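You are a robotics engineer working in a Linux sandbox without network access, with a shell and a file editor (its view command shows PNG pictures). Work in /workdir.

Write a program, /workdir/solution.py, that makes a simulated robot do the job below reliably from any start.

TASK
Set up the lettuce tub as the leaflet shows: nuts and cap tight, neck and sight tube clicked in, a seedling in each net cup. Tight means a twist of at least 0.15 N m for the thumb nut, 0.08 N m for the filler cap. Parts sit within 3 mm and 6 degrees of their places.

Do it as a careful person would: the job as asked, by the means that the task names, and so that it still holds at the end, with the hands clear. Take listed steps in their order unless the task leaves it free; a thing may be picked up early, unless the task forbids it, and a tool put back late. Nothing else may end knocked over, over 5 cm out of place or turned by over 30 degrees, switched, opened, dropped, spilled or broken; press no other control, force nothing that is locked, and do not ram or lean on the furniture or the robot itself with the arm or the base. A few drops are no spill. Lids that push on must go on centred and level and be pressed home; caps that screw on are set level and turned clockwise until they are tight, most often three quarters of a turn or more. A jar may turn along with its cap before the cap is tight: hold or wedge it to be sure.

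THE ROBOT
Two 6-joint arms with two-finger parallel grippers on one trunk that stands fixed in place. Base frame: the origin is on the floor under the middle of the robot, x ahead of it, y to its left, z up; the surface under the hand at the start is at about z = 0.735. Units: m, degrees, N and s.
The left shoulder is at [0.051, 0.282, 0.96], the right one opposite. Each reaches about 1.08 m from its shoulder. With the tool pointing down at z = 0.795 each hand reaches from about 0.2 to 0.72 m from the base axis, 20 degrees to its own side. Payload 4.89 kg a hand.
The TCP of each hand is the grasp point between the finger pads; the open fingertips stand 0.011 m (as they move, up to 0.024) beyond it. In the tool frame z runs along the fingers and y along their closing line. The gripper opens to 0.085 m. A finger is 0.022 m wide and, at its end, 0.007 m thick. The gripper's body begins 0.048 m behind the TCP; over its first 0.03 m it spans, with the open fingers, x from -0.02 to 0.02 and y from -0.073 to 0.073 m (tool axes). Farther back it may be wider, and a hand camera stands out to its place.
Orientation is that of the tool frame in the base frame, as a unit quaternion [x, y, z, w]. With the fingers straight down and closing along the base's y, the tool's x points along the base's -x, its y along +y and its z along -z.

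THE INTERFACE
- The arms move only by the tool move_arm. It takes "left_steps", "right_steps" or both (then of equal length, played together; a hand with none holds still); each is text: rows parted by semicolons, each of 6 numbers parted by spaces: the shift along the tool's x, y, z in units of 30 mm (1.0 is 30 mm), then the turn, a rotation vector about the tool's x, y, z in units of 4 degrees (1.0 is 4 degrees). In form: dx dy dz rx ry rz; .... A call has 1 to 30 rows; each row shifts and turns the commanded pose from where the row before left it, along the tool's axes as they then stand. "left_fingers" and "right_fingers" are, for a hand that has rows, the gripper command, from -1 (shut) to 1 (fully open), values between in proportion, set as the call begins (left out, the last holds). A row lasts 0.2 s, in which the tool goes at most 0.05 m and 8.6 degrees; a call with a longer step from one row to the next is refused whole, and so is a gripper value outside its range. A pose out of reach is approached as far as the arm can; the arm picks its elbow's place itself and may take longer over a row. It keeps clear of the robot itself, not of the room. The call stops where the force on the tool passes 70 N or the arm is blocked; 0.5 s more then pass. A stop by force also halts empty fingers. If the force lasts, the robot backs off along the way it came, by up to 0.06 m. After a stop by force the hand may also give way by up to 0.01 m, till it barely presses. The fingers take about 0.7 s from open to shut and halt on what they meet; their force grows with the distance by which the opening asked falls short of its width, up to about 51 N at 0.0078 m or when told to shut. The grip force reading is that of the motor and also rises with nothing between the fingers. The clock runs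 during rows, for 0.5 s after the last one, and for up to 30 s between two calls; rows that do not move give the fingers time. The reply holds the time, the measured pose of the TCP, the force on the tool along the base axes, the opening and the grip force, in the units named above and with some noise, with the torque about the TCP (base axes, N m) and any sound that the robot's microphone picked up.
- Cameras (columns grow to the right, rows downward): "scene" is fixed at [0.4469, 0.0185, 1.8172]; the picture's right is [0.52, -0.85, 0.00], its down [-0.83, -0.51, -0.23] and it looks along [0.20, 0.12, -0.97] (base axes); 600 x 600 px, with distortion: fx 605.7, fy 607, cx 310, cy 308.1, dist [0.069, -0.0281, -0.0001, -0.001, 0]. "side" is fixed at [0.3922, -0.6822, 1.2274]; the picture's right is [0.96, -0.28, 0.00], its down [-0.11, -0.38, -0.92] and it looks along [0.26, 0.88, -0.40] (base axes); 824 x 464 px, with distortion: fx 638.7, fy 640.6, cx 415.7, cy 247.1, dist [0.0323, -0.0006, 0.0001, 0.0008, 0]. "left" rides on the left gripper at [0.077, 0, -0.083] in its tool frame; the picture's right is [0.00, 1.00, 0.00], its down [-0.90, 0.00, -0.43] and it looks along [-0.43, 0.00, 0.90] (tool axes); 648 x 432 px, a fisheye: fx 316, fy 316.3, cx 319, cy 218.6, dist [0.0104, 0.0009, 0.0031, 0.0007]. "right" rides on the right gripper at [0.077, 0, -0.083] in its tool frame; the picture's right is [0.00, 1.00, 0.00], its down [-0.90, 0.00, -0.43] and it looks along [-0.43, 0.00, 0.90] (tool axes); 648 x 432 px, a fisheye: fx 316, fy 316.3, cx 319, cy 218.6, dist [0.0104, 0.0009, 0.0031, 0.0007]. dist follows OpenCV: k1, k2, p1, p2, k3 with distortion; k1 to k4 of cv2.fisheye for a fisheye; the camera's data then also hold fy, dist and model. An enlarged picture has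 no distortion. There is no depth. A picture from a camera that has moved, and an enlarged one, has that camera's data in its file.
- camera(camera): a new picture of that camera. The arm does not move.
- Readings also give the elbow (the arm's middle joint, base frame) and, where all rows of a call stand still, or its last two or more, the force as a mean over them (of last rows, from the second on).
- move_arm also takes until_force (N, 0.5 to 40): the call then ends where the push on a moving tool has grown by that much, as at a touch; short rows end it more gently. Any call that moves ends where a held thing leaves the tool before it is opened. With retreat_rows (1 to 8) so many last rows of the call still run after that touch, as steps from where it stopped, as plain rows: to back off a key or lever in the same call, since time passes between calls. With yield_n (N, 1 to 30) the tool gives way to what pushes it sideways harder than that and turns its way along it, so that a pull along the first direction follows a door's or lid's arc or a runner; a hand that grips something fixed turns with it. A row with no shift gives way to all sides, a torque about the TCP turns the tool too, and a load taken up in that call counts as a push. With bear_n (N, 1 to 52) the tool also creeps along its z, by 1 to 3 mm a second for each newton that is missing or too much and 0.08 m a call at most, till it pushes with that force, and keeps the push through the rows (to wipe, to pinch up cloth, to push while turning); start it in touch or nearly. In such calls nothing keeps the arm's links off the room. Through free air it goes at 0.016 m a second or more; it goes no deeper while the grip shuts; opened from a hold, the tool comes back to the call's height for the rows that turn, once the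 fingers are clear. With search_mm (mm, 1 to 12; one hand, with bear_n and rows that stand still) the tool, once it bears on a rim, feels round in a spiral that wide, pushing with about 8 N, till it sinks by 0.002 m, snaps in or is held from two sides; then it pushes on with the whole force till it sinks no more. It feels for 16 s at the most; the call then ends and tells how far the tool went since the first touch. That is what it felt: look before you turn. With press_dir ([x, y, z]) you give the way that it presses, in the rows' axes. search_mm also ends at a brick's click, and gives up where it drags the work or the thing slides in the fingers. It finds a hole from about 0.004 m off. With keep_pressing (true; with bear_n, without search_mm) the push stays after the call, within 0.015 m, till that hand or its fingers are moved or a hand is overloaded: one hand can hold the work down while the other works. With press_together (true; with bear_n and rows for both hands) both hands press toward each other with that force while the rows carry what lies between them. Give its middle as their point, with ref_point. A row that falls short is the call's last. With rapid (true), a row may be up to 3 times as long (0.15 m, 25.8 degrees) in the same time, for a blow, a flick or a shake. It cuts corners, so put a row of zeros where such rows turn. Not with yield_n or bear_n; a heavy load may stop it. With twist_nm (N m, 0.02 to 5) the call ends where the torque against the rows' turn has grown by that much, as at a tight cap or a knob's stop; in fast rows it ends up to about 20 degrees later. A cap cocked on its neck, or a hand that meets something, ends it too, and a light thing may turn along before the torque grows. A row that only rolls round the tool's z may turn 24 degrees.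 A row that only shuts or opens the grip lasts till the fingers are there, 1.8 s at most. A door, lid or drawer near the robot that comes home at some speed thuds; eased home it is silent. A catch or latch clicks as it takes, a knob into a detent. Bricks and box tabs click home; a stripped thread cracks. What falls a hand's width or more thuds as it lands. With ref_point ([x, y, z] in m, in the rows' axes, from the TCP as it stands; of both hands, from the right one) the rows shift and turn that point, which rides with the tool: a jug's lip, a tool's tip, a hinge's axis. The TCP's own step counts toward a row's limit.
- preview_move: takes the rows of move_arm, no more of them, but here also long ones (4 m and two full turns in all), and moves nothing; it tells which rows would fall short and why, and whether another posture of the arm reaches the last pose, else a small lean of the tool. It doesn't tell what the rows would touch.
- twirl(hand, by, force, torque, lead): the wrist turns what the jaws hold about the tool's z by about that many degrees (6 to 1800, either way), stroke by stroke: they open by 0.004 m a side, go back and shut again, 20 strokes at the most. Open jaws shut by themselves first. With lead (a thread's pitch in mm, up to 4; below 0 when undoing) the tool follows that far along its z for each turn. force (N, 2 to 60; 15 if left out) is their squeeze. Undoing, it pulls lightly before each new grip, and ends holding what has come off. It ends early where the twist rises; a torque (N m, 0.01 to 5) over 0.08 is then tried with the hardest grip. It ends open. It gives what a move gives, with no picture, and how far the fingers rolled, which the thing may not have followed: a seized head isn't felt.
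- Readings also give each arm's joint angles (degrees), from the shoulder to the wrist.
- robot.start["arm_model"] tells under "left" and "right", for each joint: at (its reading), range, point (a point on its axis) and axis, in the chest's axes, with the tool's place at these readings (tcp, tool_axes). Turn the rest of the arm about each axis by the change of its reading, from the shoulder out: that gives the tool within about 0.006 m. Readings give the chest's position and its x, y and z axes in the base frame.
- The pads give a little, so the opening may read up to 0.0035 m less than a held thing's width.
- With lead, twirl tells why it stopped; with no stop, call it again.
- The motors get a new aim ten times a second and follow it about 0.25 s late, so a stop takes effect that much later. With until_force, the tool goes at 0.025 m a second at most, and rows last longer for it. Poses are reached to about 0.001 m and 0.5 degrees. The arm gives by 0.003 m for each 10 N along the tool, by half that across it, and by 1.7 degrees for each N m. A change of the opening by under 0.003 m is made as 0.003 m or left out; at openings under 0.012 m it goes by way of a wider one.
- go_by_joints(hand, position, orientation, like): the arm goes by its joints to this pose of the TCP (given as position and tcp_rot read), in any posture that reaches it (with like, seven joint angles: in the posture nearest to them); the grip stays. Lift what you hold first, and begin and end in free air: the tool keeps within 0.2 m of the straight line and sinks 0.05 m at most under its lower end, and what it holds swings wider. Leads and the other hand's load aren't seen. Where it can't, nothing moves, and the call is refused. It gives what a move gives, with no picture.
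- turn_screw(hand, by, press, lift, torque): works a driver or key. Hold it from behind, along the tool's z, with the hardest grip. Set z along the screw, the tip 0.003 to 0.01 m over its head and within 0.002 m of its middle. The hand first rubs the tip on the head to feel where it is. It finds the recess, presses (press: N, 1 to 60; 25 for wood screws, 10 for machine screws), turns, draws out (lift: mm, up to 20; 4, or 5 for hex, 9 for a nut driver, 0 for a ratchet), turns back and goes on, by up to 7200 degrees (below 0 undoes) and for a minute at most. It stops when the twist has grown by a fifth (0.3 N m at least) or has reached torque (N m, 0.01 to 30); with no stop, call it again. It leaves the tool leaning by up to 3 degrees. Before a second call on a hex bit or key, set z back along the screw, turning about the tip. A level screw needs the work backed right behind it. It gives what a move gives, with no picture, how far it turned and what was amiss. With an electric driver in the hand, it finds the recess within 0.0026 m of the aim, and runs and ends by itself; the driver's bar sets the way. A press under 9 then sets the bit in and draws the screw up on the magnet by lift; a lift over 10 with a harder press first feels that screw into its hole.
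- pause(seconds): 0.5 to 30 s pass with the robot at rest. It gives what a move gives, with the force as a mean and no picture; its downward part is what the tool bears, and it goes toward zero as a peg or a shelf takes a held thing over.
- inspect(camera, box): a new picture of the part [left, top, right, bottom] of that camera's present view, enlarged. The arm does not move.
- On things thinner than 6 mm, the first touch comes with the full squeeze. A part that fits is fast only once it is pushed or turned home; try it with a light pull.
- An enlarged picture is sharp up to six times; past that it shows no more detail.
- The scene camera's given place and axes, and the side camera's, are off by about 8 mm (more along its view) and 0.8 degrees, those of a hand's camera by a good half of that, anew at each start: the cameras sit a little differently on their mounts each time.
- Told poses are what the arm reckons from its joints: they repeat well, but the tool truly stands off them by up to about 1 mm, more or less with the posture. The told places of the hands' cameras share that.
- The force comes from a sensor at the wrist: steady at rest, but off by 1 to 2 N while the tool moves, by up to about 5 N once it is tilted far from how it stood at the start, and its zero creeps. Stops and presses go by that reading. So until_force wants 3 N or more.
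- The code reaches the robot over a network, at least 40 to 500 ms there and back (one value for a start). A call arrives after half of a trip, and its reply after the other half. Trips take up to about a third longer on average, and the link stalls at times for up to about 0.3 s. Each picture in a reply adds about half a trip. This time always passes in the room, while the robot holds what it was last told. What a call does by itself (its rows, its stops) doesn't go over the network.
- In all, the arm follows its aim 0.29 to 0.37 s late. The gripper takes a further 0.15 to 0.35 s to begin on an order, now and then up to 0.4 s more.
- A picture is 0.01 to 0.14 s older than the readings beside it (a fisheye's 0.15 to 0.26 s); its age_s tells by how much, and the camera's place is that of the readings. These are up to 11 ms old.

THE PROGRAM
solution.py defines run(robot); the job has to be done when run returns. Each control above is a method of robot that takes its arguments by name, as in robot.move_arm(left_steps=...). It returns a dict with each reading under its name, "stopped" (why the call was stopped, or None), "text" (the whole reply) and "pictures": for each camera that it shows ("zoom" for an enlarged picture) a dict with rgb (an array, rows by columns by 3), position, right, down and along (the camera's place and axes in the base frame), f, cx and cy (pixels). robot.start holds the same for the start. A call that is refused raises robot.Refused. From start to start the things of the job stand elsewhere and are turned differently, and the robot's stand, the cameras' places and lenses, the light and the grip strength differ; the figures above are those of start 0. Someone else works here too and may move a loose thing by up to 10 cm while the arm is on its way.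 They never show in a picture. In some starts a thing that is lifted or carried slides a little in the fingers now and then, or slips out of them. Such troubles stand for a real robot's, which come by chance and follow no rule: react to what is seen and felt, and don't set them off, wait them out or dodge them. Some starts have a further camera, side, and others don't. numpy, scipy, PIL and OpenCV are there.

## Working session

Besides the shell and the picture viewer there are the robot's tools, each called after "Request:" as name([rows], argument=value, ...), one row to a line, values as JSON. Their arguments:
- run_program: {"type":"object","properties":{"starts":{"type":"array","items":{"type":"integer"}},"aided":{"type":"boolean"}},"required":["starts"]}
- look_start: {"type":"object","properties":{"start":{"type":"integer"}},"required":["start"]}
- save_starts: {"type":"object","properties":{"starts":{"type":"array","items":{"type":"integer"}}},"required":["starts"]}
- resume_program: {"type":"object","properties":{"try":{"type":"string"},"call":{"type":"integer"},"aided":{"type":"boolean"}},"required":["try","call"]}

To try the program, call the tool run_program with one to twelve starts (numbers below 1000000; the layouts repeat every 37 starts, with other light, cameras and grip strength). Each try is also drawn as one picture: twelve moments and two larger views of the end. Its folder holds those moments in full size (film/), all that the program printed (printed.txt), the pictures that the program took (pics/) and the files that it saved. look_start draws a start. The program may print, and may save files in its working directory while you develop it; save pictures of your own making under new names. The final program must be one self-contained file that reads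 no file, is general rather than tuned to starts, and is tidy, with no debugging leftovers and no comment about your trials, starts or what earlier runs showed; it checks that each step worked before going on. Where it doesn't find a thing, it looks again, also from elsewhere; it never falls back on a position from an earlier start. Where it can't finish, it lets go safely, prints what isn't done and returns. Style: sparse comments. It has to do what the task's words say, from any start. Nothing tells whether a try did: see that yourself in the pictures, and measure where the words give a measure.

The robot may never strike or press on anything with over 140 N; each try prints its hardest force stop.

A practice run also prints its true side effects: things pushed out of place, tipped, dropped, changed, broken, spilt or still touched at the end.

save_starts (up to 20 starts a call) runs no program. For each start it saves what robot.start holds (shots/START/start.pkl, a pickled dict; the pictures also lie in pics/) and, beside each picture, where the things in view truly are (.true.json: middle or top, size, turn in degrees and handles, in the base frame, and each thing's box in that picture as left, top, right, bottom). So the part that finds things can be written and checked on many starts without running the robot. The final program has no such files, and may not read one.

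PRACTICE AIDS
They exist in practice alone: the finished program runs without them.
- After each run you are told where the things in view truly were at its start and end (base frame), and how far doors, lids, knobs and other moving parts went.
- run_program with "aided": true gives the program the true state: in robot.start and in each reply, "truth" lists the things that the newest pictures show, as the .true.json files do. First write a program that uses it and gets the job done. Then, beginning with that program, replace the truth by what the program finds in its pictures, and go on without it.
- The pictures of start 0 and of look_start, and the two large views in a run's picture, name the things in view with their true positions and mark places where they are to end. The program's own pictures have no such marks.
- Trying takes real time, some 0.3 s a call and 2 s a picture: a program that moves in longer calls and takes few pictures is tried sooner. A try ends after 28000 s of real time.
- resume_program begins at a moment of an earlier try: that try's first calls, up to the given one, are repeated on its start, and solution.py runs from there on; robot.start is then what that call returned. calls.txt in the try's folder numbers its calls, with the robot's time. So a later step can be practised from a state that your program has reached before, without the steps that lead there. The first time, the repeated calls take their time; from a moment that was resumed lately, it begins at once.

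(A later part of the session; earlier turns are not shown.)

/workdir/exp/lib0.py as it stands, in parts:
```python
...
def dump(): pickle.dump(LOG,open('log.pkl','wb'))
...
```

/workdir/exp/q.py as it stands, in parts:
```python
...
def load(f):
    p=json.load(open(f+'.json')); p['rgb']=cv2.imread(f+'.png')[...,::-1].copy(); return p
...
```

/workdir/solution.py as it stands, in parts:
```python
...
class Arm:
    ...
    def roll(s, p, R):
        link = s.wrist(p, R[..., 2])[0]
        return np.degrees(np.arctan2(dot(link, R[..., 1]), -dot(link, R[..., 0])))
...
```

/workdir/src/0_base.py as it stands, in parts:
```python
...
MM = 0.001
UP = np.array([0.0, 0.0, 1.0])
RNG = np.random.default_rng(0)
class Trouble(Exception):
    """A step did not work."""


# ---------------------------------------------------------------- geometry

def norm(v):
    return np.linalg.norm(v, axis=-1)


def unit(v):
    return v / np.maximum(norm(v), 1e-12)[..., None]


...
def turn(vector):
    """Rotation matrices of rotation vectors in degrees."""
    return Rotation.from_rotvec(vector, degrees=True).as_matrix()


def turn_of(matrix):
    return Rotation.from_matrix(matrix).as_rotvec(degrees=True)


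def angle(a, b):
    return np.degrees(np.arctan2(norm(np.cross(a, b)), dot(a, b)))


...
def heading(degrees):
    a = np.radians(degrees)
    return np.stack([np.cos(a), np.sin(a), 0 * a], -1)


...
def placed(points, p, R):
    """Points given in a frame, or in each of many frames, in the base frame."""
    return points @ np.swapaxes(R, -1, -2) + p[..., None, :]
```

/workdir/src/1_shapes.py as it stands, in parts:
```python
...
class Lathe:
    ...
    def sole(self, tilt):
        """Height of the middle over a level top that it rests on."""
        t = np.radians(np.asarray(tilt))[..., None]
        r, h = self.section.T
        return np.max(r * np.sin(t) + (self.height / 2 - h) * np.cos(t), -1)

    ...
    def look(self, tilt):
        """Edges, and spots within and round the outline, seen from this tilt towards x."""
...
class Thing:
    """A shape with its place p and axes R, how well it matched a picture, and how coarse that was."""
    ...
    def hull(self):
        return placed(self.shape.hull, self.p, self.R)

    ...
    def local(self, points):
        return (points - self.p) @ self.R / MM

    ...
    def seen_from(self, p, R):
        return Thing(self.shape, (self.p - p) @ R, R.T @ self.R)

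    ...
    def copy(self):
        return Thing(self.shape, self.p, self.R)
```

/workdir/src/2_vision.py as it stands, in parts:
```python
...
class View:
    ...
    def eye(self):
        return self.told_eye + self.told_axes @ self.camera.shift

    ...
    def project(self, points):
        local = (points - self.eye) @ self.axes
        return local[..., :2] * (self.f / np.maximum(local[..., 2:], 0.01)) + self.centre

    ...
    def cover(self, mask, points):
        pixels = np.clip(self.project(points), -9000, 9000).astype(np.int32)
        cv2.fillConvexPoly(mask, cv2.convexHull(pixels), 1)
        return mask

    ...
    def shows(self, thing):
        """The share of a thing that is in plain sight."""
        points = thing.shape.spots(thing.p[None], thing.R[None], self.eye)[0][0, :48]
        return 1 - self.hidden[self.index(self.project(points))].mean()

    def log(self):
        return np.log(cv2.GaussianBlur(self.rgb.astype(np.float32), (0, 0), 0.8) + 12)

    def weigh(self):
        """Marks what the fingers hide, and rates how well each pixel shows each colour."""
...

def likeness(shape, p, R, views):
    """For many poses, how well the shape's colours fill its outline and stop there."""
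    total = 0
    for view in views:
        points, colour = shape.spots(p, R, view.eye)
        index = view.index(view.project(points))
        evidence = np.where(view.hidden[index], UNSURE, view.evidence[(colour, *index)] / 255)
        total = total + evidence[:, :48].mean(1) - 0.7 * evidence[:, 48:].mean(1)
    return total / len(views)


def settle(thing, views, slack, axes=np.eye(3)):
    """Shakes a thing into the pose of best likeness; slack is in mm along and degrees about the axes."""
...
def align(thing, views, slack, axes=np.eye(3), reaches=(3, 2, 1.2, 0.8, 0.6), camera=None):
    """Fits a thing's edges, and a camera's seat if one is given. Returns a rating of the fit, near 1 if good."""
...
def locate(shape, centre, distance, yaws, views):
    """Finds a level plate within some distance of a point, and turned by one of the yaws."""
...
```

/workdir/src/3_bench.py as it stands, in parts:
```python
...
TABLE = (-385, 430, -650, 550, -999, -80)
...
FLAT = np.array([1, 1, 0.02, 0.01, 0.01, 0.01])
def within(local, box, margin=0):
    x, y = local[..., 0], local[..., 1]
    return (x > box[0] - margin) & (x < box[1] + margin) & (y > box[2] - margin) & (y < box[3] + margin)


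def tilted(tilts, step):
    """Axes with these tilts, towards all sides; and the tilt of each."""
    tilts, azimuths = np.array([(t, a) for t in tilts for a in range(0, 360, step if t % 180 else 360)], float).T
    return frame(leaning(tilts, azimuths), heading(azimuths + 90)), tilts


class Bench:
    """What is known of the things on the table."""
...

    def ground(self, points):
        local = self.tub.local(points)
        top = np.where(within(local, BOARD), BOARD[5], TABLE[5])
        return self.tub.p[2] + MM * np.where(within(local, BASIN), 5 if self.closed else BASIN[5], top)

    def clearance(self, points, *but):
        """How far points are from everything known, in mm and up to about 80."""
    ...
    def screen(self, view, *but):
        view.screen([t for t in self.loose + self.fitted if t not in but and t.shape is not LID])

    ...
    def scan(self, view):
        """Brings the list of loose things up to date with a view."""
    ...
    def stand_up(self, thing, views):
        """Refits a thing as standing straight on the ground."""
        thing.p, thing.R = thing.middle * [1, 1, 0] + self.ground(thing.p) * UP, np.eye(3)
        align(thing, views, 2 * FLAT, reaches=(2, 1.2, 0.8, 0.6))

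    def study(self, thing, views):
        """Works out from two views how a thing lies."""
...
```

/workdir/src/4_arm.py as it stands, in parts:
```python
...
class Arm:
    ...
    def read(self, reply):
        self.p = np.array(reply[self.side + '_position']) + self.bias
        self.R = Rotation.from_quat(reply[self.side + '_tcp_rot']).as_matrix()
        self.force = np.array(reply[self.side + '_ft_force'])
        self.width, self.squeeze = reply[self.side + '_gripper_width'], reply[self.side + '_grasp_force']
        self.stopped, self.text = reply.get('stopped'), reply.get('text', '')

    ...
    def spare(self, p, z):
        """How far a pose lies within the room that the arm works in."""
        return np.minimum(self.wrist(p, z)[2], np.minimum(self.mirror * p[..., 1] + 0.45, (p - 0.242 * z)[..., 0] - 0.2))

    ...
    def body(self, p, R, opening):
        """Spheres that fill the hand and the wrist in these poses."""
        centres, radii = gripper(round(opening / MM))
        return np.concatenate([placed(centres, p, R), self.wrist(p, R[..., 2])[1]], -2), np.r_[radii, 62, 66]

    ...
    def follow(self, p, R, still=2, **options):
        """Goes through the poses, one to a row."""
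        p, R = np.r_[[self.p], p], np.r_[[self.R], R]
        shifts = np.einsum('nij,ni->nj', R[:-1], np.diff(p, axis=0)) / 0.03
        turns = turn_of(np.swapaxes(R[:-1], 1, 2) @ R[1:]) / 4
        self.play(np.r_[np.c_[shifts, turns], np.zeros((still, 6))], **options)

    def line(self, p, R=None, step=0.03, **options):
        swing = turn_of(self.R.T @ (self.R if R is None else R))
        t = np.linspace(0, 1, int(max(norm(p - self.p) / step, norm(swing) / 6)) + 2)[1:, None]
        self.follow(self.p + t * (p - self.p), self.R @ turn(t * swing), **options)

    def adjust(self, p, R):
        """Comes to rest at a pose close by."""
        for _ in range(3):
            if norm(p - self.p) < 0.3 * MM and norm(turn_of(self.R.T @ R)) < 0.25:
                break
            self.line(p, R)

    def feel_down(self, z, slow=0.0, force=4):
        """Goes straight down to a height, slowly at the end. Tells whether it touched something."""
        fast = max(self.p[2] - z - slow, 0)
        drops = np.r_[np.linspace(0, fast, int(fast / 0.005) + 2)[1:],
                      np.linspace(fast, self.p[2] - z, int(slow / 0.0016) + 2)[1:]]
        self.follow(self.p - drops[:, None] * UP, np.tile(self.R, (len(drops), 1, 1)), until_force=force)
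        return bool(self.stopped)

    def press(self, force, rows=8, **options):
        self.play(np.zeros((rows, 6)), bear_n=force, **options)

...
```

```bash
cd /workdir && cat > src/6_hands.py <<'EOF'


# ---------------------------------------------------------------- looking, taking and putting down

TILES = [(-200, 150), (110, 130), (-40, 330), (120, -160), (130, -440), (-190, -440), (-200, -140)]
SPOTS = list(product((-205, -275), (-60, -150, 30, -240, 120, -330)))


class Hands:
    """Both arms at the bench. One works while the other is parked."""

    def __init__(self, robot):
        self.robot, self.bench = robot, None
        self.left, self.right = Arm(robot, 'left'), Arm(robot, 'right')
        self.arm, self.views = self.right, []

    @property
    def arms(self):
        return [self.arm, self.left if self.arm is self.right else self.right]

    def room(self, p, R):
        """The least gap in mm that the hand and its load have in each pose."""
        arm = self.arm
        if not self.bench:
            return (p[:, 2] - 0.98) / MM
        centres, radii = arm.body(p, R, arm.width)
        if arm.load:
            centres = np.concatenate([centres, placed(arm.load.hull, p, R)], 1)
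            radii = np.r_[radii, 0 * arm.load.hull[:, 0]]
        return np.min(self.bench.clearance(centres, *[self.bench.lid] * bool(arm.load and arm.load.shape is LID)) - radii, 1)

    def travel(self, p, R, opening=None):
        """Goes straight if the way is free, else up, across and down, and no higher than it must."""
        arm = self.arm
        rolls = arm.roll(arm.p, arm.R), arm.roll(p, R)

        def route(t, top, pull):
            points = arm.p + t[:, None] * (p - arm.p)
            points[:, 2] = top or points[:, 2]
            points += pull * np.sin(np.pi * t)[:, None] * unit((arm.shoulder - points) * [1, 1, 0])
            z = unit(arm.R[:, 2] + t[:, None] * (R[:, 2] - arm.R[:, 2]))
            return points, arm.axes(points, z, rolls[0] + t * (rolls[1] - rolls[0]))

        for top, pull in [(0, 0), *product(max(arm.p[2], p[2]) + np.arange(0, 0.26, 0.02), (0, 0.08))]:
            points, axes = route(np.linspace(0, 1, 41), top, pull)
            if arm.spare(points, axes[..., 2]).min() > 0.002 and self.room(points, axes).min() > (14 if top else 22):
                break
        else:
            raise Trouble('there is no free way for the hand')
        pace = 0.6 if arm.load else 1
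        length, swing = norm(np.diff(points, axis=0)).sum(), norm(turn_of(np.swapaxes(axes[:-1], 1, 2) @ axes[1:])).sum()
        points, axes = route(np.linspace(0, 1, int(max(length / 0.06, swing / 15) / pace) + 2), top, pull)
        legs = [([(arm.p, arm.R), (points[0], axes[0])]), list(zip(points, axes)), [(points[-1], axes[-1]), (p, R)]]
        poses = []
        for leg in legs:
            (a, _), (b, B) = leg[0], leg[-1]
            if leg is legs[1]:
                poses += leg[1:] + leg[-1:] * 2
            elif norm(b - a) > 2 * MM:
                poses += [(q, B) for q in np.linspace(a, b, int(norm(b - a) / 0.04 / pace) + 2)[1:]] + [(b, B)] * 2
        arm.follow(*map(np.array, zip(*poses)), still=0, rapid=True, opening=opening)
        if arm.stopped or norm(arm.p - p) > 6 * MM:
            raise Trouble(f'the hand did not arrive: {arm.stopped}')

    def park(self):
        arm = self.arm
        aside = min(self.bench.tub.p[1] + 0.33, 0.55) if arm is self.left and self.bench else 0.55 * arm.mirror
        p = np.array([0.32, aside, 1.08])
        self.travel(p, arm.axes(p, -UP, 0.0), OPEN)

    def use(self, arm):
        if arm is not self.arm:
            self.park()
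            self.arm = arm

    def turn_to(self, point):
        """Changes arms where the other one reaches a point much better."""
        self.use(max(self.arms, key=lambda arm: min(arm.spare(point, -UP), 0.03) + 0.02 * (arm is self.arm)))

    def view(self, point, half, distance, roll=0.0, lean=0):
        """Points the hand at a spot, as near to the way asked as it can, and takes a picture."""
        arm = self.arm
        z = np.repeat(-tilted(range(0, 56, 5), 30)[0][..., 2], 3, 0)
        extra = np.resize([0, 0.05, 0.1], len(z))
        p = point - (distance + extra)[:, None] * z
        R = arm.axes(p, z, np.full(len(z), roll))
        costs = angle(z, lean - UP) + 300 * extra + 1e3 * (arm.spare(p, z) < 0.02) + 1e3 * (self.room(p, R) < 25)
        best = np.argmin(costs)
        if costs[best] > 1e3:
            raise Trouble('the hand cannot get a view')
        self.travel(p[best], R[best], OPEN)
        return arm.look(point, half)

    # ------------------------------------------------------------ first look

    def find_tub(self):
        for x, y in ((0.66, 0.2), (0.6, -0.1), (0.45, 0.3)):
            view = self.view(np.array([x, y, 0.8]), 0.35, 0.3)
            pixels = np.argwhere(cv2.erode(view.evidence[BLUE] * ~view.blind, np.ones((9, 9))) > 200)[:, ::-1]
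            if len(pixels) > 3000:
                ray = view.rays(np.median(pixels, 0))
                centre = view.eye + ray * (0.79 - view.eye[2]) / ray[2] + 0.025 * UP
                tub = locate(TUB, centre, 0.06, np.arange(-85.0, 90, 5), [view])
                if align(tub, [view], 20 * FLAT + [0, 0, 0, 0, 0, 5], reaches=(14, 10, 6, 4, 3)) > 0.3:
                    return tub
        raise Trouble('the tub is not in sight')

    def calibrate(self):
        """Learns how the hand's camera sits, from views of the tub. Returns the tub as this hand sees it."""
        tub, camera = self.bench.tub.copy(), self.arm.camera
        out = unit((tub.p - self.arm.shoulder) * [1, 1, 0])
        aside = np.cross(UP, out)
        views = [self.view(tub.p, 0.16, 0.18, roll, lean) for roll, lean in
                 ((0, 0), (110, 0), (40, 0.3 * out + 0.5 * aside), (-40, 0.3 * out - 0.5 * aside), (-110, 0))]
        for reaches in ((14, 10, 10, 6, 4, 2.5), (4, 2.5, 1.4, 1.2, 1.2)):
            rating = align(tub, views, np.array([20, 20, 1, 0.05, 0.05, 5]), reaches=reaches, camera=camera)
        if rating < 0.3:
            raise Trouble('the views of the tub do not agree')
        return tub

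    def survey(self):
        self.use(self.left)
        self.bench = Bench(self.find_tub())
        self.bench = bench = Bench(self.calibrate())
        views = []
        for arm, tiles in ((self.left, TILES[:3]), (self.right, TILES[3:])):
            self.use(arm)
            if arm is self.right:
                self.calibrate()
            seen = [self.view(bench.tub.at(x, y, -75), 0.2, 0.28) for x, y in tiles]
            balance(seen, placed(np.array(list(product(range(-350, -130, 20), range(-400, 400, 20), [-80]))) * MM,
                                 bench.tub.p, bench.tub.R))
            views += seen
        for view in views:
            view.screen([bench.tub])
        settle(bench.leaflet, views, np.array([8, 25, 0.1, 0.1, 0.1, 2]))
        align(bench.leaflet, views, np.array([5, 20, 0.1, 0.01, 0.01, 1]), reaches=(10, 6, 4, 2))
        bench.find_lid(views[:3])
        for view in views:
            bench.scan(view)

    # ------------------------------------------------------------ single things

    def examine(self, thing):
        """Takes two close views. Returns the thing with its exact pose, or None if it is not there."""
        bench, point, shape = self.bench, thing.middle, thing.shape
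        self.turn_to(point)
        first = np.copysign(50, self.arm.roll(self.arm.p, self.arm.R))
        half, distance = (0.22, 0.24) if shape is LID else (0.11, 0.15)
        self.views = [self.view(point, half, distance, roll) for roll in (first, -first)]
        if shape is LID:
            bench.find_lid(self.views)
        for view in self.views:
            bench.scan(view)
        if shape is LID:
            return bench.lid
        thing = min(bench.all(shape), key=lambda t: norm(t.middle - point), default=None)
        if thing is None or norm(thing.middle - point) > 0.05:
            return None
        bench.study(thing, self.views)
        if thing.score < 0.55:
            bench.loose.remove(thing)
            return None
        return thing

    def look_around(self, point, roll=0.0):
        self.turn_to(point)
        view = self.view(point, 0.22, 0.27, roll)
        if not self.bench.lid:
            self.bench.find_lid([view])
        self.bench.scan(view)

    def find(self, shape):
        bench = self.bench
        places = [(bench.tub.at(x, y, -75), roll) for roll in (80.0, -80.0) for x, y in TILES + [(0, 0), (-200, 400)]]
        for _ in range(30):
            thing = min(bench.all(shape), default=None,
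                        key=lambda t: norm(t.p - bench.tub.p) - t.score + RNG.uniform(0, 0.1))
            if thing:
                found = self.examine(thing)
                if found:
                    return found
                self.look_around(thing.middle)
            elif places:
                self.look_around(*places.pop(0))
        raise Missing(f'no {shape.name} is in sight')

    def take(self, thing, way):
        bench, arm, grip, shape = self.bench, way.arm, way.grip, thing.shape
        self.use(arm)
        p, R = grip.poses(thing.p, thing.R)
        self.travel(p + 0.055 * UP, R, grip.opening)
        view = arm.look(thing.middle, max(0.06, shape.radius))
        bench.confirm(thing, view, self.views)
        p, R = grip.poses(thing.p, thing.R)
        arm.adjust(p * [1, 1, 0] + arm.p * UP, R)
        if arm.feel_down(p[2], 6 * MM, 5):
            raise Trouble(f'the fingers met something at the {shape.name}')
        arm.adjust(p, R)
        arm.grip(grip.ask)
        if shape is SEEDLING and arm.squeeze < 2:
            arm.grip(grip.ask - 3 * MM)
        if abs(arm.width - grip.width) > 6 * MM or arm.squeeze < 1.2:
            raise Trouble(f'the grip missed the {shape.name}')
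        arm.load = thing.seen_from(p, R)
        if thing in bench.loose:
            bench.loose.remove(thing)
        self.lift()

    def lift(self):
        """Lifts the load, and first draws it out from under a neighbour if need be."""
        arm = self.arm
        column = arm.held.hull + np.arange(3, 60, 6)[:, None, None] * MM * UP
        shifts = np.r_[[0 * UP], 12 * MM * heading(np.arange(0, 360, 45.0))]
        gaps = [min([t.distance(column + shift).min() for t in self.bench.loose], default=9) for shift in shifts]
        if gaps[0] < 1.5 * (1 + (arm.load.shape is LID)) and max(gaps) > gaps[0] + 2:
            arm.line(arm.p + 4 * MM * UP)
            arm.line(arm.p + shifts[np.argmax(gaps)], step=0.004)
        arm.line(arm.p + 0.025 * UP, step=0.008, still=0)
        if arm.stopped:
            raise Trouble(f'the {arm.load.shape.name} did not come up: {arm.stopped}')

    def tool_for(self, goal):
        R = goal.R @ self.arm.load.R.T
        return goal.p - R @ self.arm.load.p, R

    def check_load(self, view):
        """Refits the load in the fingers."""
        arm = self.arm
        held = arm.held
        view.screen([])
        slack = np.array([1.5, 0.3, 1.5, 0.3, 4, 0.3])
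        settle(held, [view], slack, arm.R)
        align(held, [view], slack, arm.R)
        return held

    def let_go(self, opening):
        arm = self.arm
        arm.grip(opening)
        arm.load = None
        arm.line(arm.p + 0.06 * UP, step=0.015, still=0)

    def free_spots(self, shape, tilt):
        bench = self.bench
        spots = [bench.tub.at(x, y, TABLE[5]) for x, y in SPOTS]
        spots = [p for p in spots if all(norm(t.middle - p) > 0.075 + t.shape.height / 2 for t in bench.loose)]
        R = turn([0, tilt, 0])
        return [Thing(shape, p + shape.sole(tilt) * UP - R @ shape.middle, R) for p in spots[:4]]

    def put_down(self, way):
        arm = self.arm
        p, R = self.tool_for(way.goal)
        self.travel(p + 0.03 * UP, R)
        self.check_load(arm.look(arm.held.middle, 0.06))
        arm.feel_down(p[2] - 5 * MM, 10 * MM, 3)
        thing = arm.held
        self.let_go(way.grip.opening)
        thing.score = 1.0
        self.bench.loose.append(thing)

    def set_aside(self, thing, depth=0):
        """Stands a thing on a free spot, or else lays it there, or else clears a neighbour away."""
        bench, shape = self.bench, thing.shape
        goals = self.free_spots(shape, 0) + self.free_spots(shape, min(shape.rests, key=lambda t: abs(t - 90)))
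        way = plan(bench, self.arms, thing, goals, 180)
        if way:
            self.take(thing, way)
            self.put_down(way)
            return
        others = sorted(set(bench.loose) - {thing}, key=lambda t: t.distance(thing.hull).min())[:3]
        for count in range(1, len(others) + 1) if depth < 2 else ():
            if plan(bench, self.arms, thing, goals, 180, others[:count]):
                other = self.examine(others[count - 1])
                return other and self.set_aside(other, depth + 1)
        raise Trouble(f'no grip fits the {shape.name} where it lies')

    def fetch(self, goal, lean):
        """Ends with a part in the hand, held so that it can go to the goal."""
        for _ in range(6):
            thing = self.find(goal.shape)
            way = (thing.tilt < 1 or goal.shape is LID) and plan(self.bench, self.arms, thing, [goal], lean)
            if way:
                self.take(thing, way)
                return way
            if goal.shape is not LID:
                self.set_aside(thing)
        raise Trouble(f'the {goal.shape.name} would not come to hand')

    def recover(self):
        """Sets down what the hand still holds, frees the hand and looks at what lies about."""
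        arm, bench = self.arm, self.bench
        if arm.load and arm.squeeze > 1.2 and arm.width > 3 * MM:
            arm.line(arm.p + 0.04 * UP, step=0.01)
        else:
            self.let_go(min(arm.width + 8 * MM, OPEN))
        self.look_around(arm.p * [1, 1, 0] + bench.ground(arm.p) * UP)
EOF
cat > src/7_job.py <<'EOF'


# ---------------------------------------------------------------- the job

class Job(Hands):
    """The leaflet's steps."""

    def insert(self, way, above, depth, short, force=4):
        """Brings the load over its place and lowers it till it is 'short' of it. Heights are in mm."""
        arm, bench, goal = self.arm, self.bench, way.goal
        p, R = self.tool_for(goal)
        self.travel(p + (above + 12) * MM * UP, R)
        view = arm.look(goal.p + depth * MM * UP, 0.16 if goal.shape is LID else 0.075)
        self.check_load(view)
        if goal.shape is not LID:
            goal.p = goal.p + bench.drift(view, arm.held)
        p, R = self.tool_for(goal)
        arm.adjust(p * [1, 1, 0] + arm.p * UP, R)
        if not arm.feel_down(p[2] + (depth + 3) * MM, 0, force):
            arm.adjust(p + (depth + 3) * MM * UP, R)
            arm.feel_down(p[2] + (short - 2.5) * MM, min(depth + 5, 14) * MM, force)
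        if arm.p[2] > p[2] + (short + 2.5) * MM and goal.shape is not SEEDLING:
            arm.press(8, search_mm=3)
        if arm.p[2] > p[2] + (short + 2.5) * MM:
            raise Trouble(f'the {goal.shape.name} did not go in')
        return p

    def drop_in(self, way, above, depth, short=0):
        self.insert(way, above, depth, short)
        self.let_go(way.grip.opening)

    def click_in(self, way, above, depth):
        arm = self.arm
        p = self.insert(way, above, depth, 1.6)
        arm.press(50)
        heard = 'snap' in arm.text
        self.let_go(way.grip.opening)
        if not heard:
            raise Trouble(f'the {way.goal.shape.name} did not click')

    def screw_on(self, way, pitch, torque):
        arm = self.arm
        self.insert(way, 13.3, 13.3, 6.3)
        for _ in range(4):
            arm.read(self.robot.twirl(hand=arm.side, by=1800, force=20, torque=torque, lead=pitch))
            if arm.stopped:
                break
        tight = 'torque asked' in (arm.stopped or '')
        self.let_go(way.grip.opening)
        if not tight:
            raise Trouble(f'the {way.goal.shape.name} did not get tight')

    def steps(self):
        yield FLOAT, (*RING_AT, -67.5), 10, lambda way: self.drop_in(way, 10, 10)
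        yield LID, (0, 0, 5), 0, lambda way: self.drop_in(way, 29, 17)
        for at in STUDS:
            yield NUT, (*at, -0.5), 0, lambda way: self.screw_on(way, 1, 0.25)
        yield TUBE, (*RING_AT, -5.9), 0, lambda way: self.click_in(way, 30.5, 5.9)
        yield NECK, (*NECK_AT, -7.5), 0, lambda way: self.click_in(way, 7.5, 7.5)
        yield CAP, (*NECK_AT, 4.2), 0, lambda way: self.screw_on(way, 2, 0.13)
        for at in CUPS_AT:
            yield CUP, (*at, -34.4), 20, lambda way: self.drop_in(way, 34.4, 34.4)
        for at in CUPS_AT:
            yield SEEDLING, (*at, -27), 20, lambda way: self.drop_in(way, 39, 39, 2.5)

    def assemble(self):
        bench = self.bench
        for shape, at, lean, method in self.steps():
            base = bench.lid if bench.closed else bench.tub
            goal = Thing(shape, base.at(*at), base.R)
            for _ in range(3):
                try:
                    method(self.fetch(goal, lean))
                    break
                except Trouble as trouble:
                    print(f'Trying again: {trouble}.')
                    self.recover()
            else:
                raise Trouble(f'the {shape.name} is not in place')
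            if shape is LID:
                bench.lid = goal
                self.seat_lid()
            bench.fitted.append(goal)

    def seat_lid(self):
        bench = self.bench
        views = [self.view(bench.lid.p, 0.16, 0.16, roll) for roll in (60, -60)]
        align(bench.lid, views, np.array([2, 2, 0.3, 0.05, 0.05, 1]))


def run(robot):
    job = Job(robot)
    try:
        job.survey()
        job.assemble()
    except Trouble as trouble:
        print(f'Not done: {trouble}.')
    job.park()
EOF
python3 - <<'EOF'
s=open('src/0_base.py').read()
s=s.replace('''    """A step did not work."""
''','''    """A step did not work."""


class Missing(Trouble):
    """A part is nowhere to be seen."""
''')
open('src/0_base.py','w').write(s)
s=open('src/2_vision.py').read()
s=s.replace('''def likeness(''','''def balance(views, table):
    """Sets their camera's colour cast from points on the bare table."""
    shades = []
    for view in views:
        index = view.index(view.project(table))
        shades.append(view.log()[index][~view.blind[index]])
    shades = np.concatenate(shades)
    views[0].camera.cast = np.median(shades - shades[:, 1:2], 0) - TABLE_HUE
    for view in views:
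        view.weigh()


def likeness(''')
open('src/2_vision.py','w').write(s)
s=open('src/3_bench.py').read()
s=s.replace('''    def ground(self''','''    def all(self, shape):
        return [t for t in [self.lid] + self.loose if t and t.shape is shape]

    def ground(self''')
s+='''
    def confirm(self, thing, view, earlier):
        """Refines a thing's pose with the last view before the grip."""
        before = thing.copy()
        self.screen(view, thing)
        if thing.shape is LID:
            align(thing, [view], np.array([3, 3, 0.5, 0.3, 0.3, 1]))
        elif thing.tilt < 1:
            settle(thing, [view], 1.5 * FLAT)
            self.stand_up(thing, [view])
        else:
            align(thing, earlier + [view, view], np.array([2, 2, 2, 6, 6, 6]))
        thing.score = likeness(thing.shape, thing.p[None], thing.R[None], [view])[0]
        if thing.score < 0.6 * view.shows(thing) - 0.1 or norm(thing.middle - before.middle) > 5 * MM:
            raise Trouble(f'the {thing.shape.name} is no longer where it was')

    def find_lid(self, views):
        stand = [self.tub.at(430, y, -80) for y in (-240, 270)]
        points = []
        for view in views:
            view.screen([self.tub])
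            view.cover(view.hidden, np.r_[1.06 * self.leaflet.hull - 0.06 * self.leaflet.p, stand])
            white = cv2.erode(view.evidence[WHITE] * (1 - view.hidden), np.ones((15, 15)))
            rays = view.rays(np.argwhere(white[::6, ::6] > 200)[:, ::-1] * 6.0)
            points.append(view.eye + rays * ((self.tub.p[2] - 0.055 - view.eye[2]) / rays[:, 2:]))
        points = np.concatenate(points)
        points = points[within(self.tub.local(points), TABLE, -45)]
        self.lid = None
        if len(points) > 100:
            lid = locate(LID, np.median(points, 0), 0.06, np.arange(0.0, 360, 6), views)
            if align(lid, views, np.array([9, 9, 4, 3, 3, 5]), reaches=(9, 6, 4, 2.5, 1.5, 1)) > 0.3:
                self.lid = lid

    def drift(self, view, held):
        """How far off its known place the tub or its lid shows in this view."""
        base = self.lid if self.closed else self.tub
        seen = base.copy()
        self.screen(view)
        view.cover(view.hidden, held.hull)
        align(seen, [view], 2 * FLAT)
        return seen.p - base.p
'''
open('src/3_bench.py','w').write(s)
EOF
cat > dev/trace.py <<'EOF'


# ======== development tail: logging only ========
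import builtins, pickle, time, traceback, os
np.set_printoptions(precision=2, suppress=True, linewidth=200)
_log = open('log.txt', 'w'); _say = builtins.print
_S = dict(clock=0, n=0, calls=0, job=None, t0=time.time())
def print(*a):
    _say('%6.1f #%d' % (_S['clock'], _S['calls']), *a, file=_log, flush=True)
def _loc(p):
    b = _S['job'].bench
    return np.round(b.tub.local(p), 1) if b else np.round(p, 3)
def _desc(t):
    return '%s@%s t%.0f s%.2f' % (t.shape.name.split()[-1], _loc(t.p), t.tilt, t.score) if t else 'None'
class _Robot:
    def __init__(s, robot): s.robot, s.start, s.Refused = robot, robot.start, robot.Refused
    def __getattr__(s, name):
        def call(**kw):
            r = getattr(s.robot, name)(**kw); _S['calls'] += 1; _S['clock'] = r.get('clock', _S['clock']); _S['reply'] = r
            if name != 'inspect':
                side = kw.get('hand') or ('left' if 'left_steps' in kw else 'right')
                extra = [l[:260] for l in r['text'].split('\n') if l.strip() and not l.startswith(('stopped in row', 'left_', 'right_', 'chest', 'clock', 'left joints', 'right joints'))]
                opts = {k.split('_')[-1] if 'fing' in k else k: (round(v, 2) if isinstance(v, float) else v) for k, v in kw.items() if 'steps' not in k and k not in ('rapid', 'hand')}
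                _say('        #%d' % _S['calls'], name[:4], side[0], kw.get(side + '_steps', '').count(';') + 1, opts or '', _loc(np.array(r[side + '_position']) + getattr(_S['job'], side).bias),
                     'F', np.round(r[side + '_ft_force']), 'w%.1f g%.1f' % (r[side + '_gripper_width'] * 1000, r[side + '_grasp_force']), (r['stopped'] or '')[:110], *extra, file=_log, flush=True)
            return r
        return call
def _wrap(cls, name, after):
    f = getattr(cls, name)
    def g(self, *a, **k):
        r = f(self, *a, **k); after(self, r, *a, **k); return r
    setattr(cls, name, g)
def _state():
    j = _S['job']; b = j.bench; f = lambda t: t and (t.shape.name, t.p, t.R, t.score, t.grain)
    return dict(cams={a.side: (a.camera.shift, a.camera.twist, a.camera.cast, a.bias, f(a.load)) for a in j.arms}, arm=j.arm.side,
                bench=b and dict(tub=f(b.tub), lid=f(b.lid), leaflet=f(b.leaflet), loose=[f(t) for t in b.loose], fitted=[f(t) for t in b.fitted]))
def _looked(arm, view, centre, half):
    pic = dict(_S['reply']['pictures']['zoom']); pic['rgb'] = cv2.imencode('.jpg', pic['rgb'], [cv2.IMWRITE_JPEG_QUALITY, 96, cv2.IMWRITE_JPEG_SAMPLING_FACTOR, cv2.IMWRITE_JPEG_SAMPLING_FACTOR_444])[1]
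    _S['n'] += 1; view.n = _S['n']
    with open('views.pkl', 'ab') as f: pickle.dump(dict(n=_S['n'], call=_S['calls'], pic=pic, side=arm.side, w=arm.width, state=_state(), centre=centre, truth=_S['reply'].get('truth')), f)
    _say('        #%d view %d bias' % (_S['calls'], _S['n']), arm.bias / MM, turn_of(arm.R.T @ view.tool_R), file=_log, flush=True)
_wrap(Arm, 'look', _looked)
_wrap(Hands, 'calibrate', lambda j, r: print('cal', j.arm.side, r.p, turn_of(r.R), j.arm.camera.shift / MM, turn_of(j.arm.camera.twist)))
_wrap(Hands, 'survey', lambda j, r: print('survey', _desc(j.bench.lid), _desc(j.bench.leaflet), *[_desc(t) for t in j.bench.loose]))
_wrap(Hands, 'examine', lambda j, r, t: print('examine', _desc(t), '->', _desc(r), [v.n for v in j.views]))
_wrap(Bench, 'drift', lambda b, r, *a: print('drift', r / MM))
_confirm = Bench.confirm
def _c(b, t, v, e):
    p = t.middle
    try: _confirm(b, t, v, e)
    finally: print('confirm', _desc(t), (t.middle - p) / MM, 'shows %.2f' % v.shows(t))
Bench.confirm = _c
def _load(j, r, v):
    h = j.arm.held; print('load', _desc(r), (r.middle - h.middle) @ j.arm.R / MM, turn_of(r.R @ h.R.T) @ j.arm.R, 'shows %.2f' % v.shows(r), 'view', v.n)
_wrap(Hands, 'check_load', _load)
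_plan = plan
def plan(bench, arms, thing, goals, lean, without=()):
    t0 = time.process_time(); w = _plan(bench, arms, thing, goals, lean, without)
    print('plan', _desc(thing), len(without), '->', w and '%s lean %d width %.0f open %.0f cost %.1f %s' % (w.arm.side, w.grip.lean, w.grip.width / MM, w.grip.opening / MM, w.cost, _desc(w.goal)), '%.1fs' % (time.process_time() - t0))
    return w
_init = Job.__init__
def _i(self, robot): _S['job'] = self; _init(self, robot)
Job.__init__ = _i
_run = run
def run(robot):
    try: _run(_Robot(robot))
    except Exception: print(traceback.format_exc()); _say('CRASH')
    print('end: real %.0f s, cpu %.0f s' % (time.time() - _S['t0'], time.process_time()))
EOF
cat > build.sh <<'EOF'
#!/bin/bash
# build.sh [dev tails...]
cd /workdir; cat src/*.py "$@" > solution.py; python3 -m py_compile solution.py && wc -l solution.py
EOF
chmod +x build.sh
cat > dev/only.py <<'EOF'
_steps = Job.steps
Job.steps = lambda self: list(_steps(self))[:2]
EOF
./build.sh dev/trace.py dev/only.py
```

```text
1435 solution.py
```

Request:
run_program(starts=[0,6], aided=true)

```text
start 0: the program ran to its end; ended at 13 s after 8 calls; force stops 0; side effects: none; picture: runs/012_start0/film.png
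truly, at the start (base frame, m): level float middle [0.58, 0.02, 0.792], turned -90.0 degrees; holed tub lid middle [0.705, 0.51, 0.77], turned 0.0 degrees; net cup middle [0.66, 0.015, 0.767], turned -90.0 degrees; lettuce seedling middle [0.83, 0.404, 0.786], turned -90.0 degrees; net cup middle [0.661, -0.118, 0.767], turned 124.0 degrees; lettuce seedling middle [0.831, 0.334, 0.786], turned -23.0 degrees; net cup middle [0.555, -0.108, 0.767], turned -1.0 degrees; lettuce seedling middle [0.831, 0.266, 0.786], turned 44.0 degrees; net cup middle [0.731, 0.027, 0.767], turned 25.0 degrees; lettuce seedling middle [0.791, 0.19, 0.786], turned 175.0 degrees; net cup middle [0.745, -0.07, 0.767], turned -90.0 degrees; lettuce seedling middle [0.829, 0.125, 0.786], turned 178.0 degrees; net cup middle [0.745, -0.155, 0.767], turned -90.0 degrees; lettuce seedling middle [0.813, 0.017, 0.786], turned 58.0 degrees; thumb nut middle [0.58, -0.04, 0.751], turned -90.0 degrees; thumb nut middle [0.531, -0.007, 0.744], turned 165.0 degrees
truly, at the end (base frame, m): level float middle [0.58, 0.02, 0.792], turned -90.0 degrees; holed tub lid middle [0.705, 0.51, 0.77], turned 0.0 degrees; net cup middle [0.66, 0.015, 0.767], turned -90.0 degrees; lettuce seedling middle [0.83, 0.404, 0.786], turned -90.0 degrees; net cup middle [0.661, -0.118, 0.767], turned 124.0 degrees; lettuce seedling middle [0.831, 0.334, 0.786], turned -23.0 degrees; net cup middle [0.555, -0.108, 0.767], turned -1.0 degrees; lettuce seedling middle [0.831, 0.266, 0.786], turned 44.0 degrees; net cup middle [0.731, 0.027, 0.767], turned 25.0 degrees; lettuce seedling middle [0.791, 0.19, 0.786], turned 175.0 degrees; net cup middle [0.745, -0.07, 0.767], turned -90.0 degrees; lettuce seedling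 middle [0.829, 0.125, 0.786], turned 178.0 degrees; net cup middle [0.745, -0.155, 0.767], turned -90.0 degrees; lettuce seedling middle [0.813, 0.017, 0.786], turned 58.0 degrees; thumb nut middle [0.58, -0.04, 0.751], turned -90.0 degrees; thumb nut middle [0.531, -0.007, 0.744], turned 165.0 degrees

start 6: the program ran to its end; ended at 12 s after 8 calls; force stops 0; side effects: none; picture: runs/012_start6/film.png
truly, at the start (base frame, m): level float middle [0.574, -0.177, 0.749], turned -90.0 degrees; holed tub lid middle [0.805, 0.46, 0.77], turned 0.0 degrees; net cup middle [0.735, -0.041, 0.767], turned 86.0 degrees; lettuce seedling middle [0.93, 0.354, 0.786], turned -90.0 degrees; net cup middle [0.76, -0.12, 0.767], turned -90.0 degrees; lettuce seedling middle [0.931, 0.284, 0.786], turned -23.0 degrees; net cup middle [0.76, -0.205, 0.767], turned -90.0 degrees; lettuce seedling middle [0.931, 0.216, 0.786], turned 44.0 degrees; net cup middle [0.845, -0.035, 0.767], turned -90.0 degrees; lettuce seedling middle [0.93, 0.146, 0.786], turned 111.0 degrees; net cup middle [0.845, -0.12, 0.767], turned -90.0 degrees; lettuce seedling middle [0.929, 0.075, 0.786], turned 178.0 degrees; net cup middle [0.845, -0.205, 0.767], turned -90.0 degrees; lettuce seedling middle [0.929, 0.004, 0.786], turned -115.0 degrees; thumb nut middle [0.504, -0.163, 0.742], turned -32.0 degrees; thumb nut middle [0.684, -0.236, 0.751], turned -68.0 degrees
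truly, at the end (base frame, m): level float middle [0.574, -0.177, 0.749], turned -90.0 degrees; holed tub lid middle [0.805, 0.46, 0.77], turned 0.0 degrees; net cup middle [0.735, -0.041, 0.767], turned 86.0 degrees; lettuce seedling middle [0.93, 0.354, 0.786], turned -90.0 degrees; net cup middle [0.76, -0.12, 0.767], turned -90.0 degrees; lettuce seedling middle [0.931, 0.284, 0.786], turned -23.0 degrees; net cup middle [0.76, -0.205, 0.767], turned -90.0 degrees; lettuce seedling middle [0.931, 0.216, 0.786], turned 44.0 degrees; net cup middle [0.845, -0.035, 0.767], turned -90.0 degrees; lettuce seedling middle [0.93, 0.146, 0.786], turned 111.0 degrees; net cup middle [0.845, -0.12, 0.767], turned -90.0 degrees; lettuce seedling middle [0.929, 0.075, 0.786], turned 178.0 degrees; net cup middle [0.845, -0.205, 0.767], turned -90.0 degrees; lettuce seedling middle [0.929, 0.004, 0.786], turned -115.0 degrees; thumb nut middle [0.504, -0.163, 0.742], turned -32.0 degrees; thumb nut middle [0.684, -0.236, 0.751], turned -68.0 degrees
```

```bash
cd /workdir && cat runs/012_start0/log.txt | head -80; ls runs/012_start0; wc -l src/*.py dev/*.py
```

```text
        #1 move r 9 {'fingers': 1.0} [ 0.32 -0.55  1.08] F [0. 0. 0.] w85.3 g0.0 
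        #2 move l 4 {'fingers': 1.0} [0.66 0.2  1.1 ] F [-0.  0.  0.] w85.3 g0.1 
        #3 view 1 bias [ 0.43 -1.02 -0.14] [-0.06  0.04  0.03]
        #4 move l 8 {'fingers': 1.0} [ 0.6 -0.1  1.1] F [0. 0. 0.] w85.3 g0.1 
        #5 view 2 bias [ 0.19 -0.79  0.  ] [0.03 0.07 0.06]
        #6 move l 10 {'fingers': 1.0} [0.45 0.3  1.1 ] F [-0. -0.  0.] w85.3 g0.0 
        #7 view 3 bias [ 0.16 -1.04  0.15] [-0.03  0.   -0.01]
  10.4 #7 Not done: the tub is not in sight.
        #8 move l 7 {'fingers': 1.0} [0.32 0.55 1.08] F [ 0. -0. -0.] w85.3 g0.0 
  13.0 #8 end: real 12 s, cpu 1 s
calls.txt
film
film.png
log.txt
pics
printed.txt
solution.py
views.pkl
   70 src/0_base.py
  266 src/1_shapes.py
  222 src/2_vision.py
  195 src/3_bench.py
  120 src/4_arm.py
   98 src/5_plan.py
  296 src/6_hands.py
   98 src/7_job.py
   74 dev/collect1.py
   47 dev/lab.py
   21 dev/mosaic.py
    2 dev/only.py
    8 dev/t3.py
    6 dev/t4.py
    9 dev/t5.py
   16 dev/t_cal.py
   16 dev/t_cal2.py
   16 dev/t_col.py
   39 dev/t_col2.py
   20 dev/t_det.py
   16 dev/t_fing.py
   33 dev/t_geo.py
   10 dev/t_leaf.py
   16 dev/t_plan.py
   68 dev/trace.py
 1782 total
```

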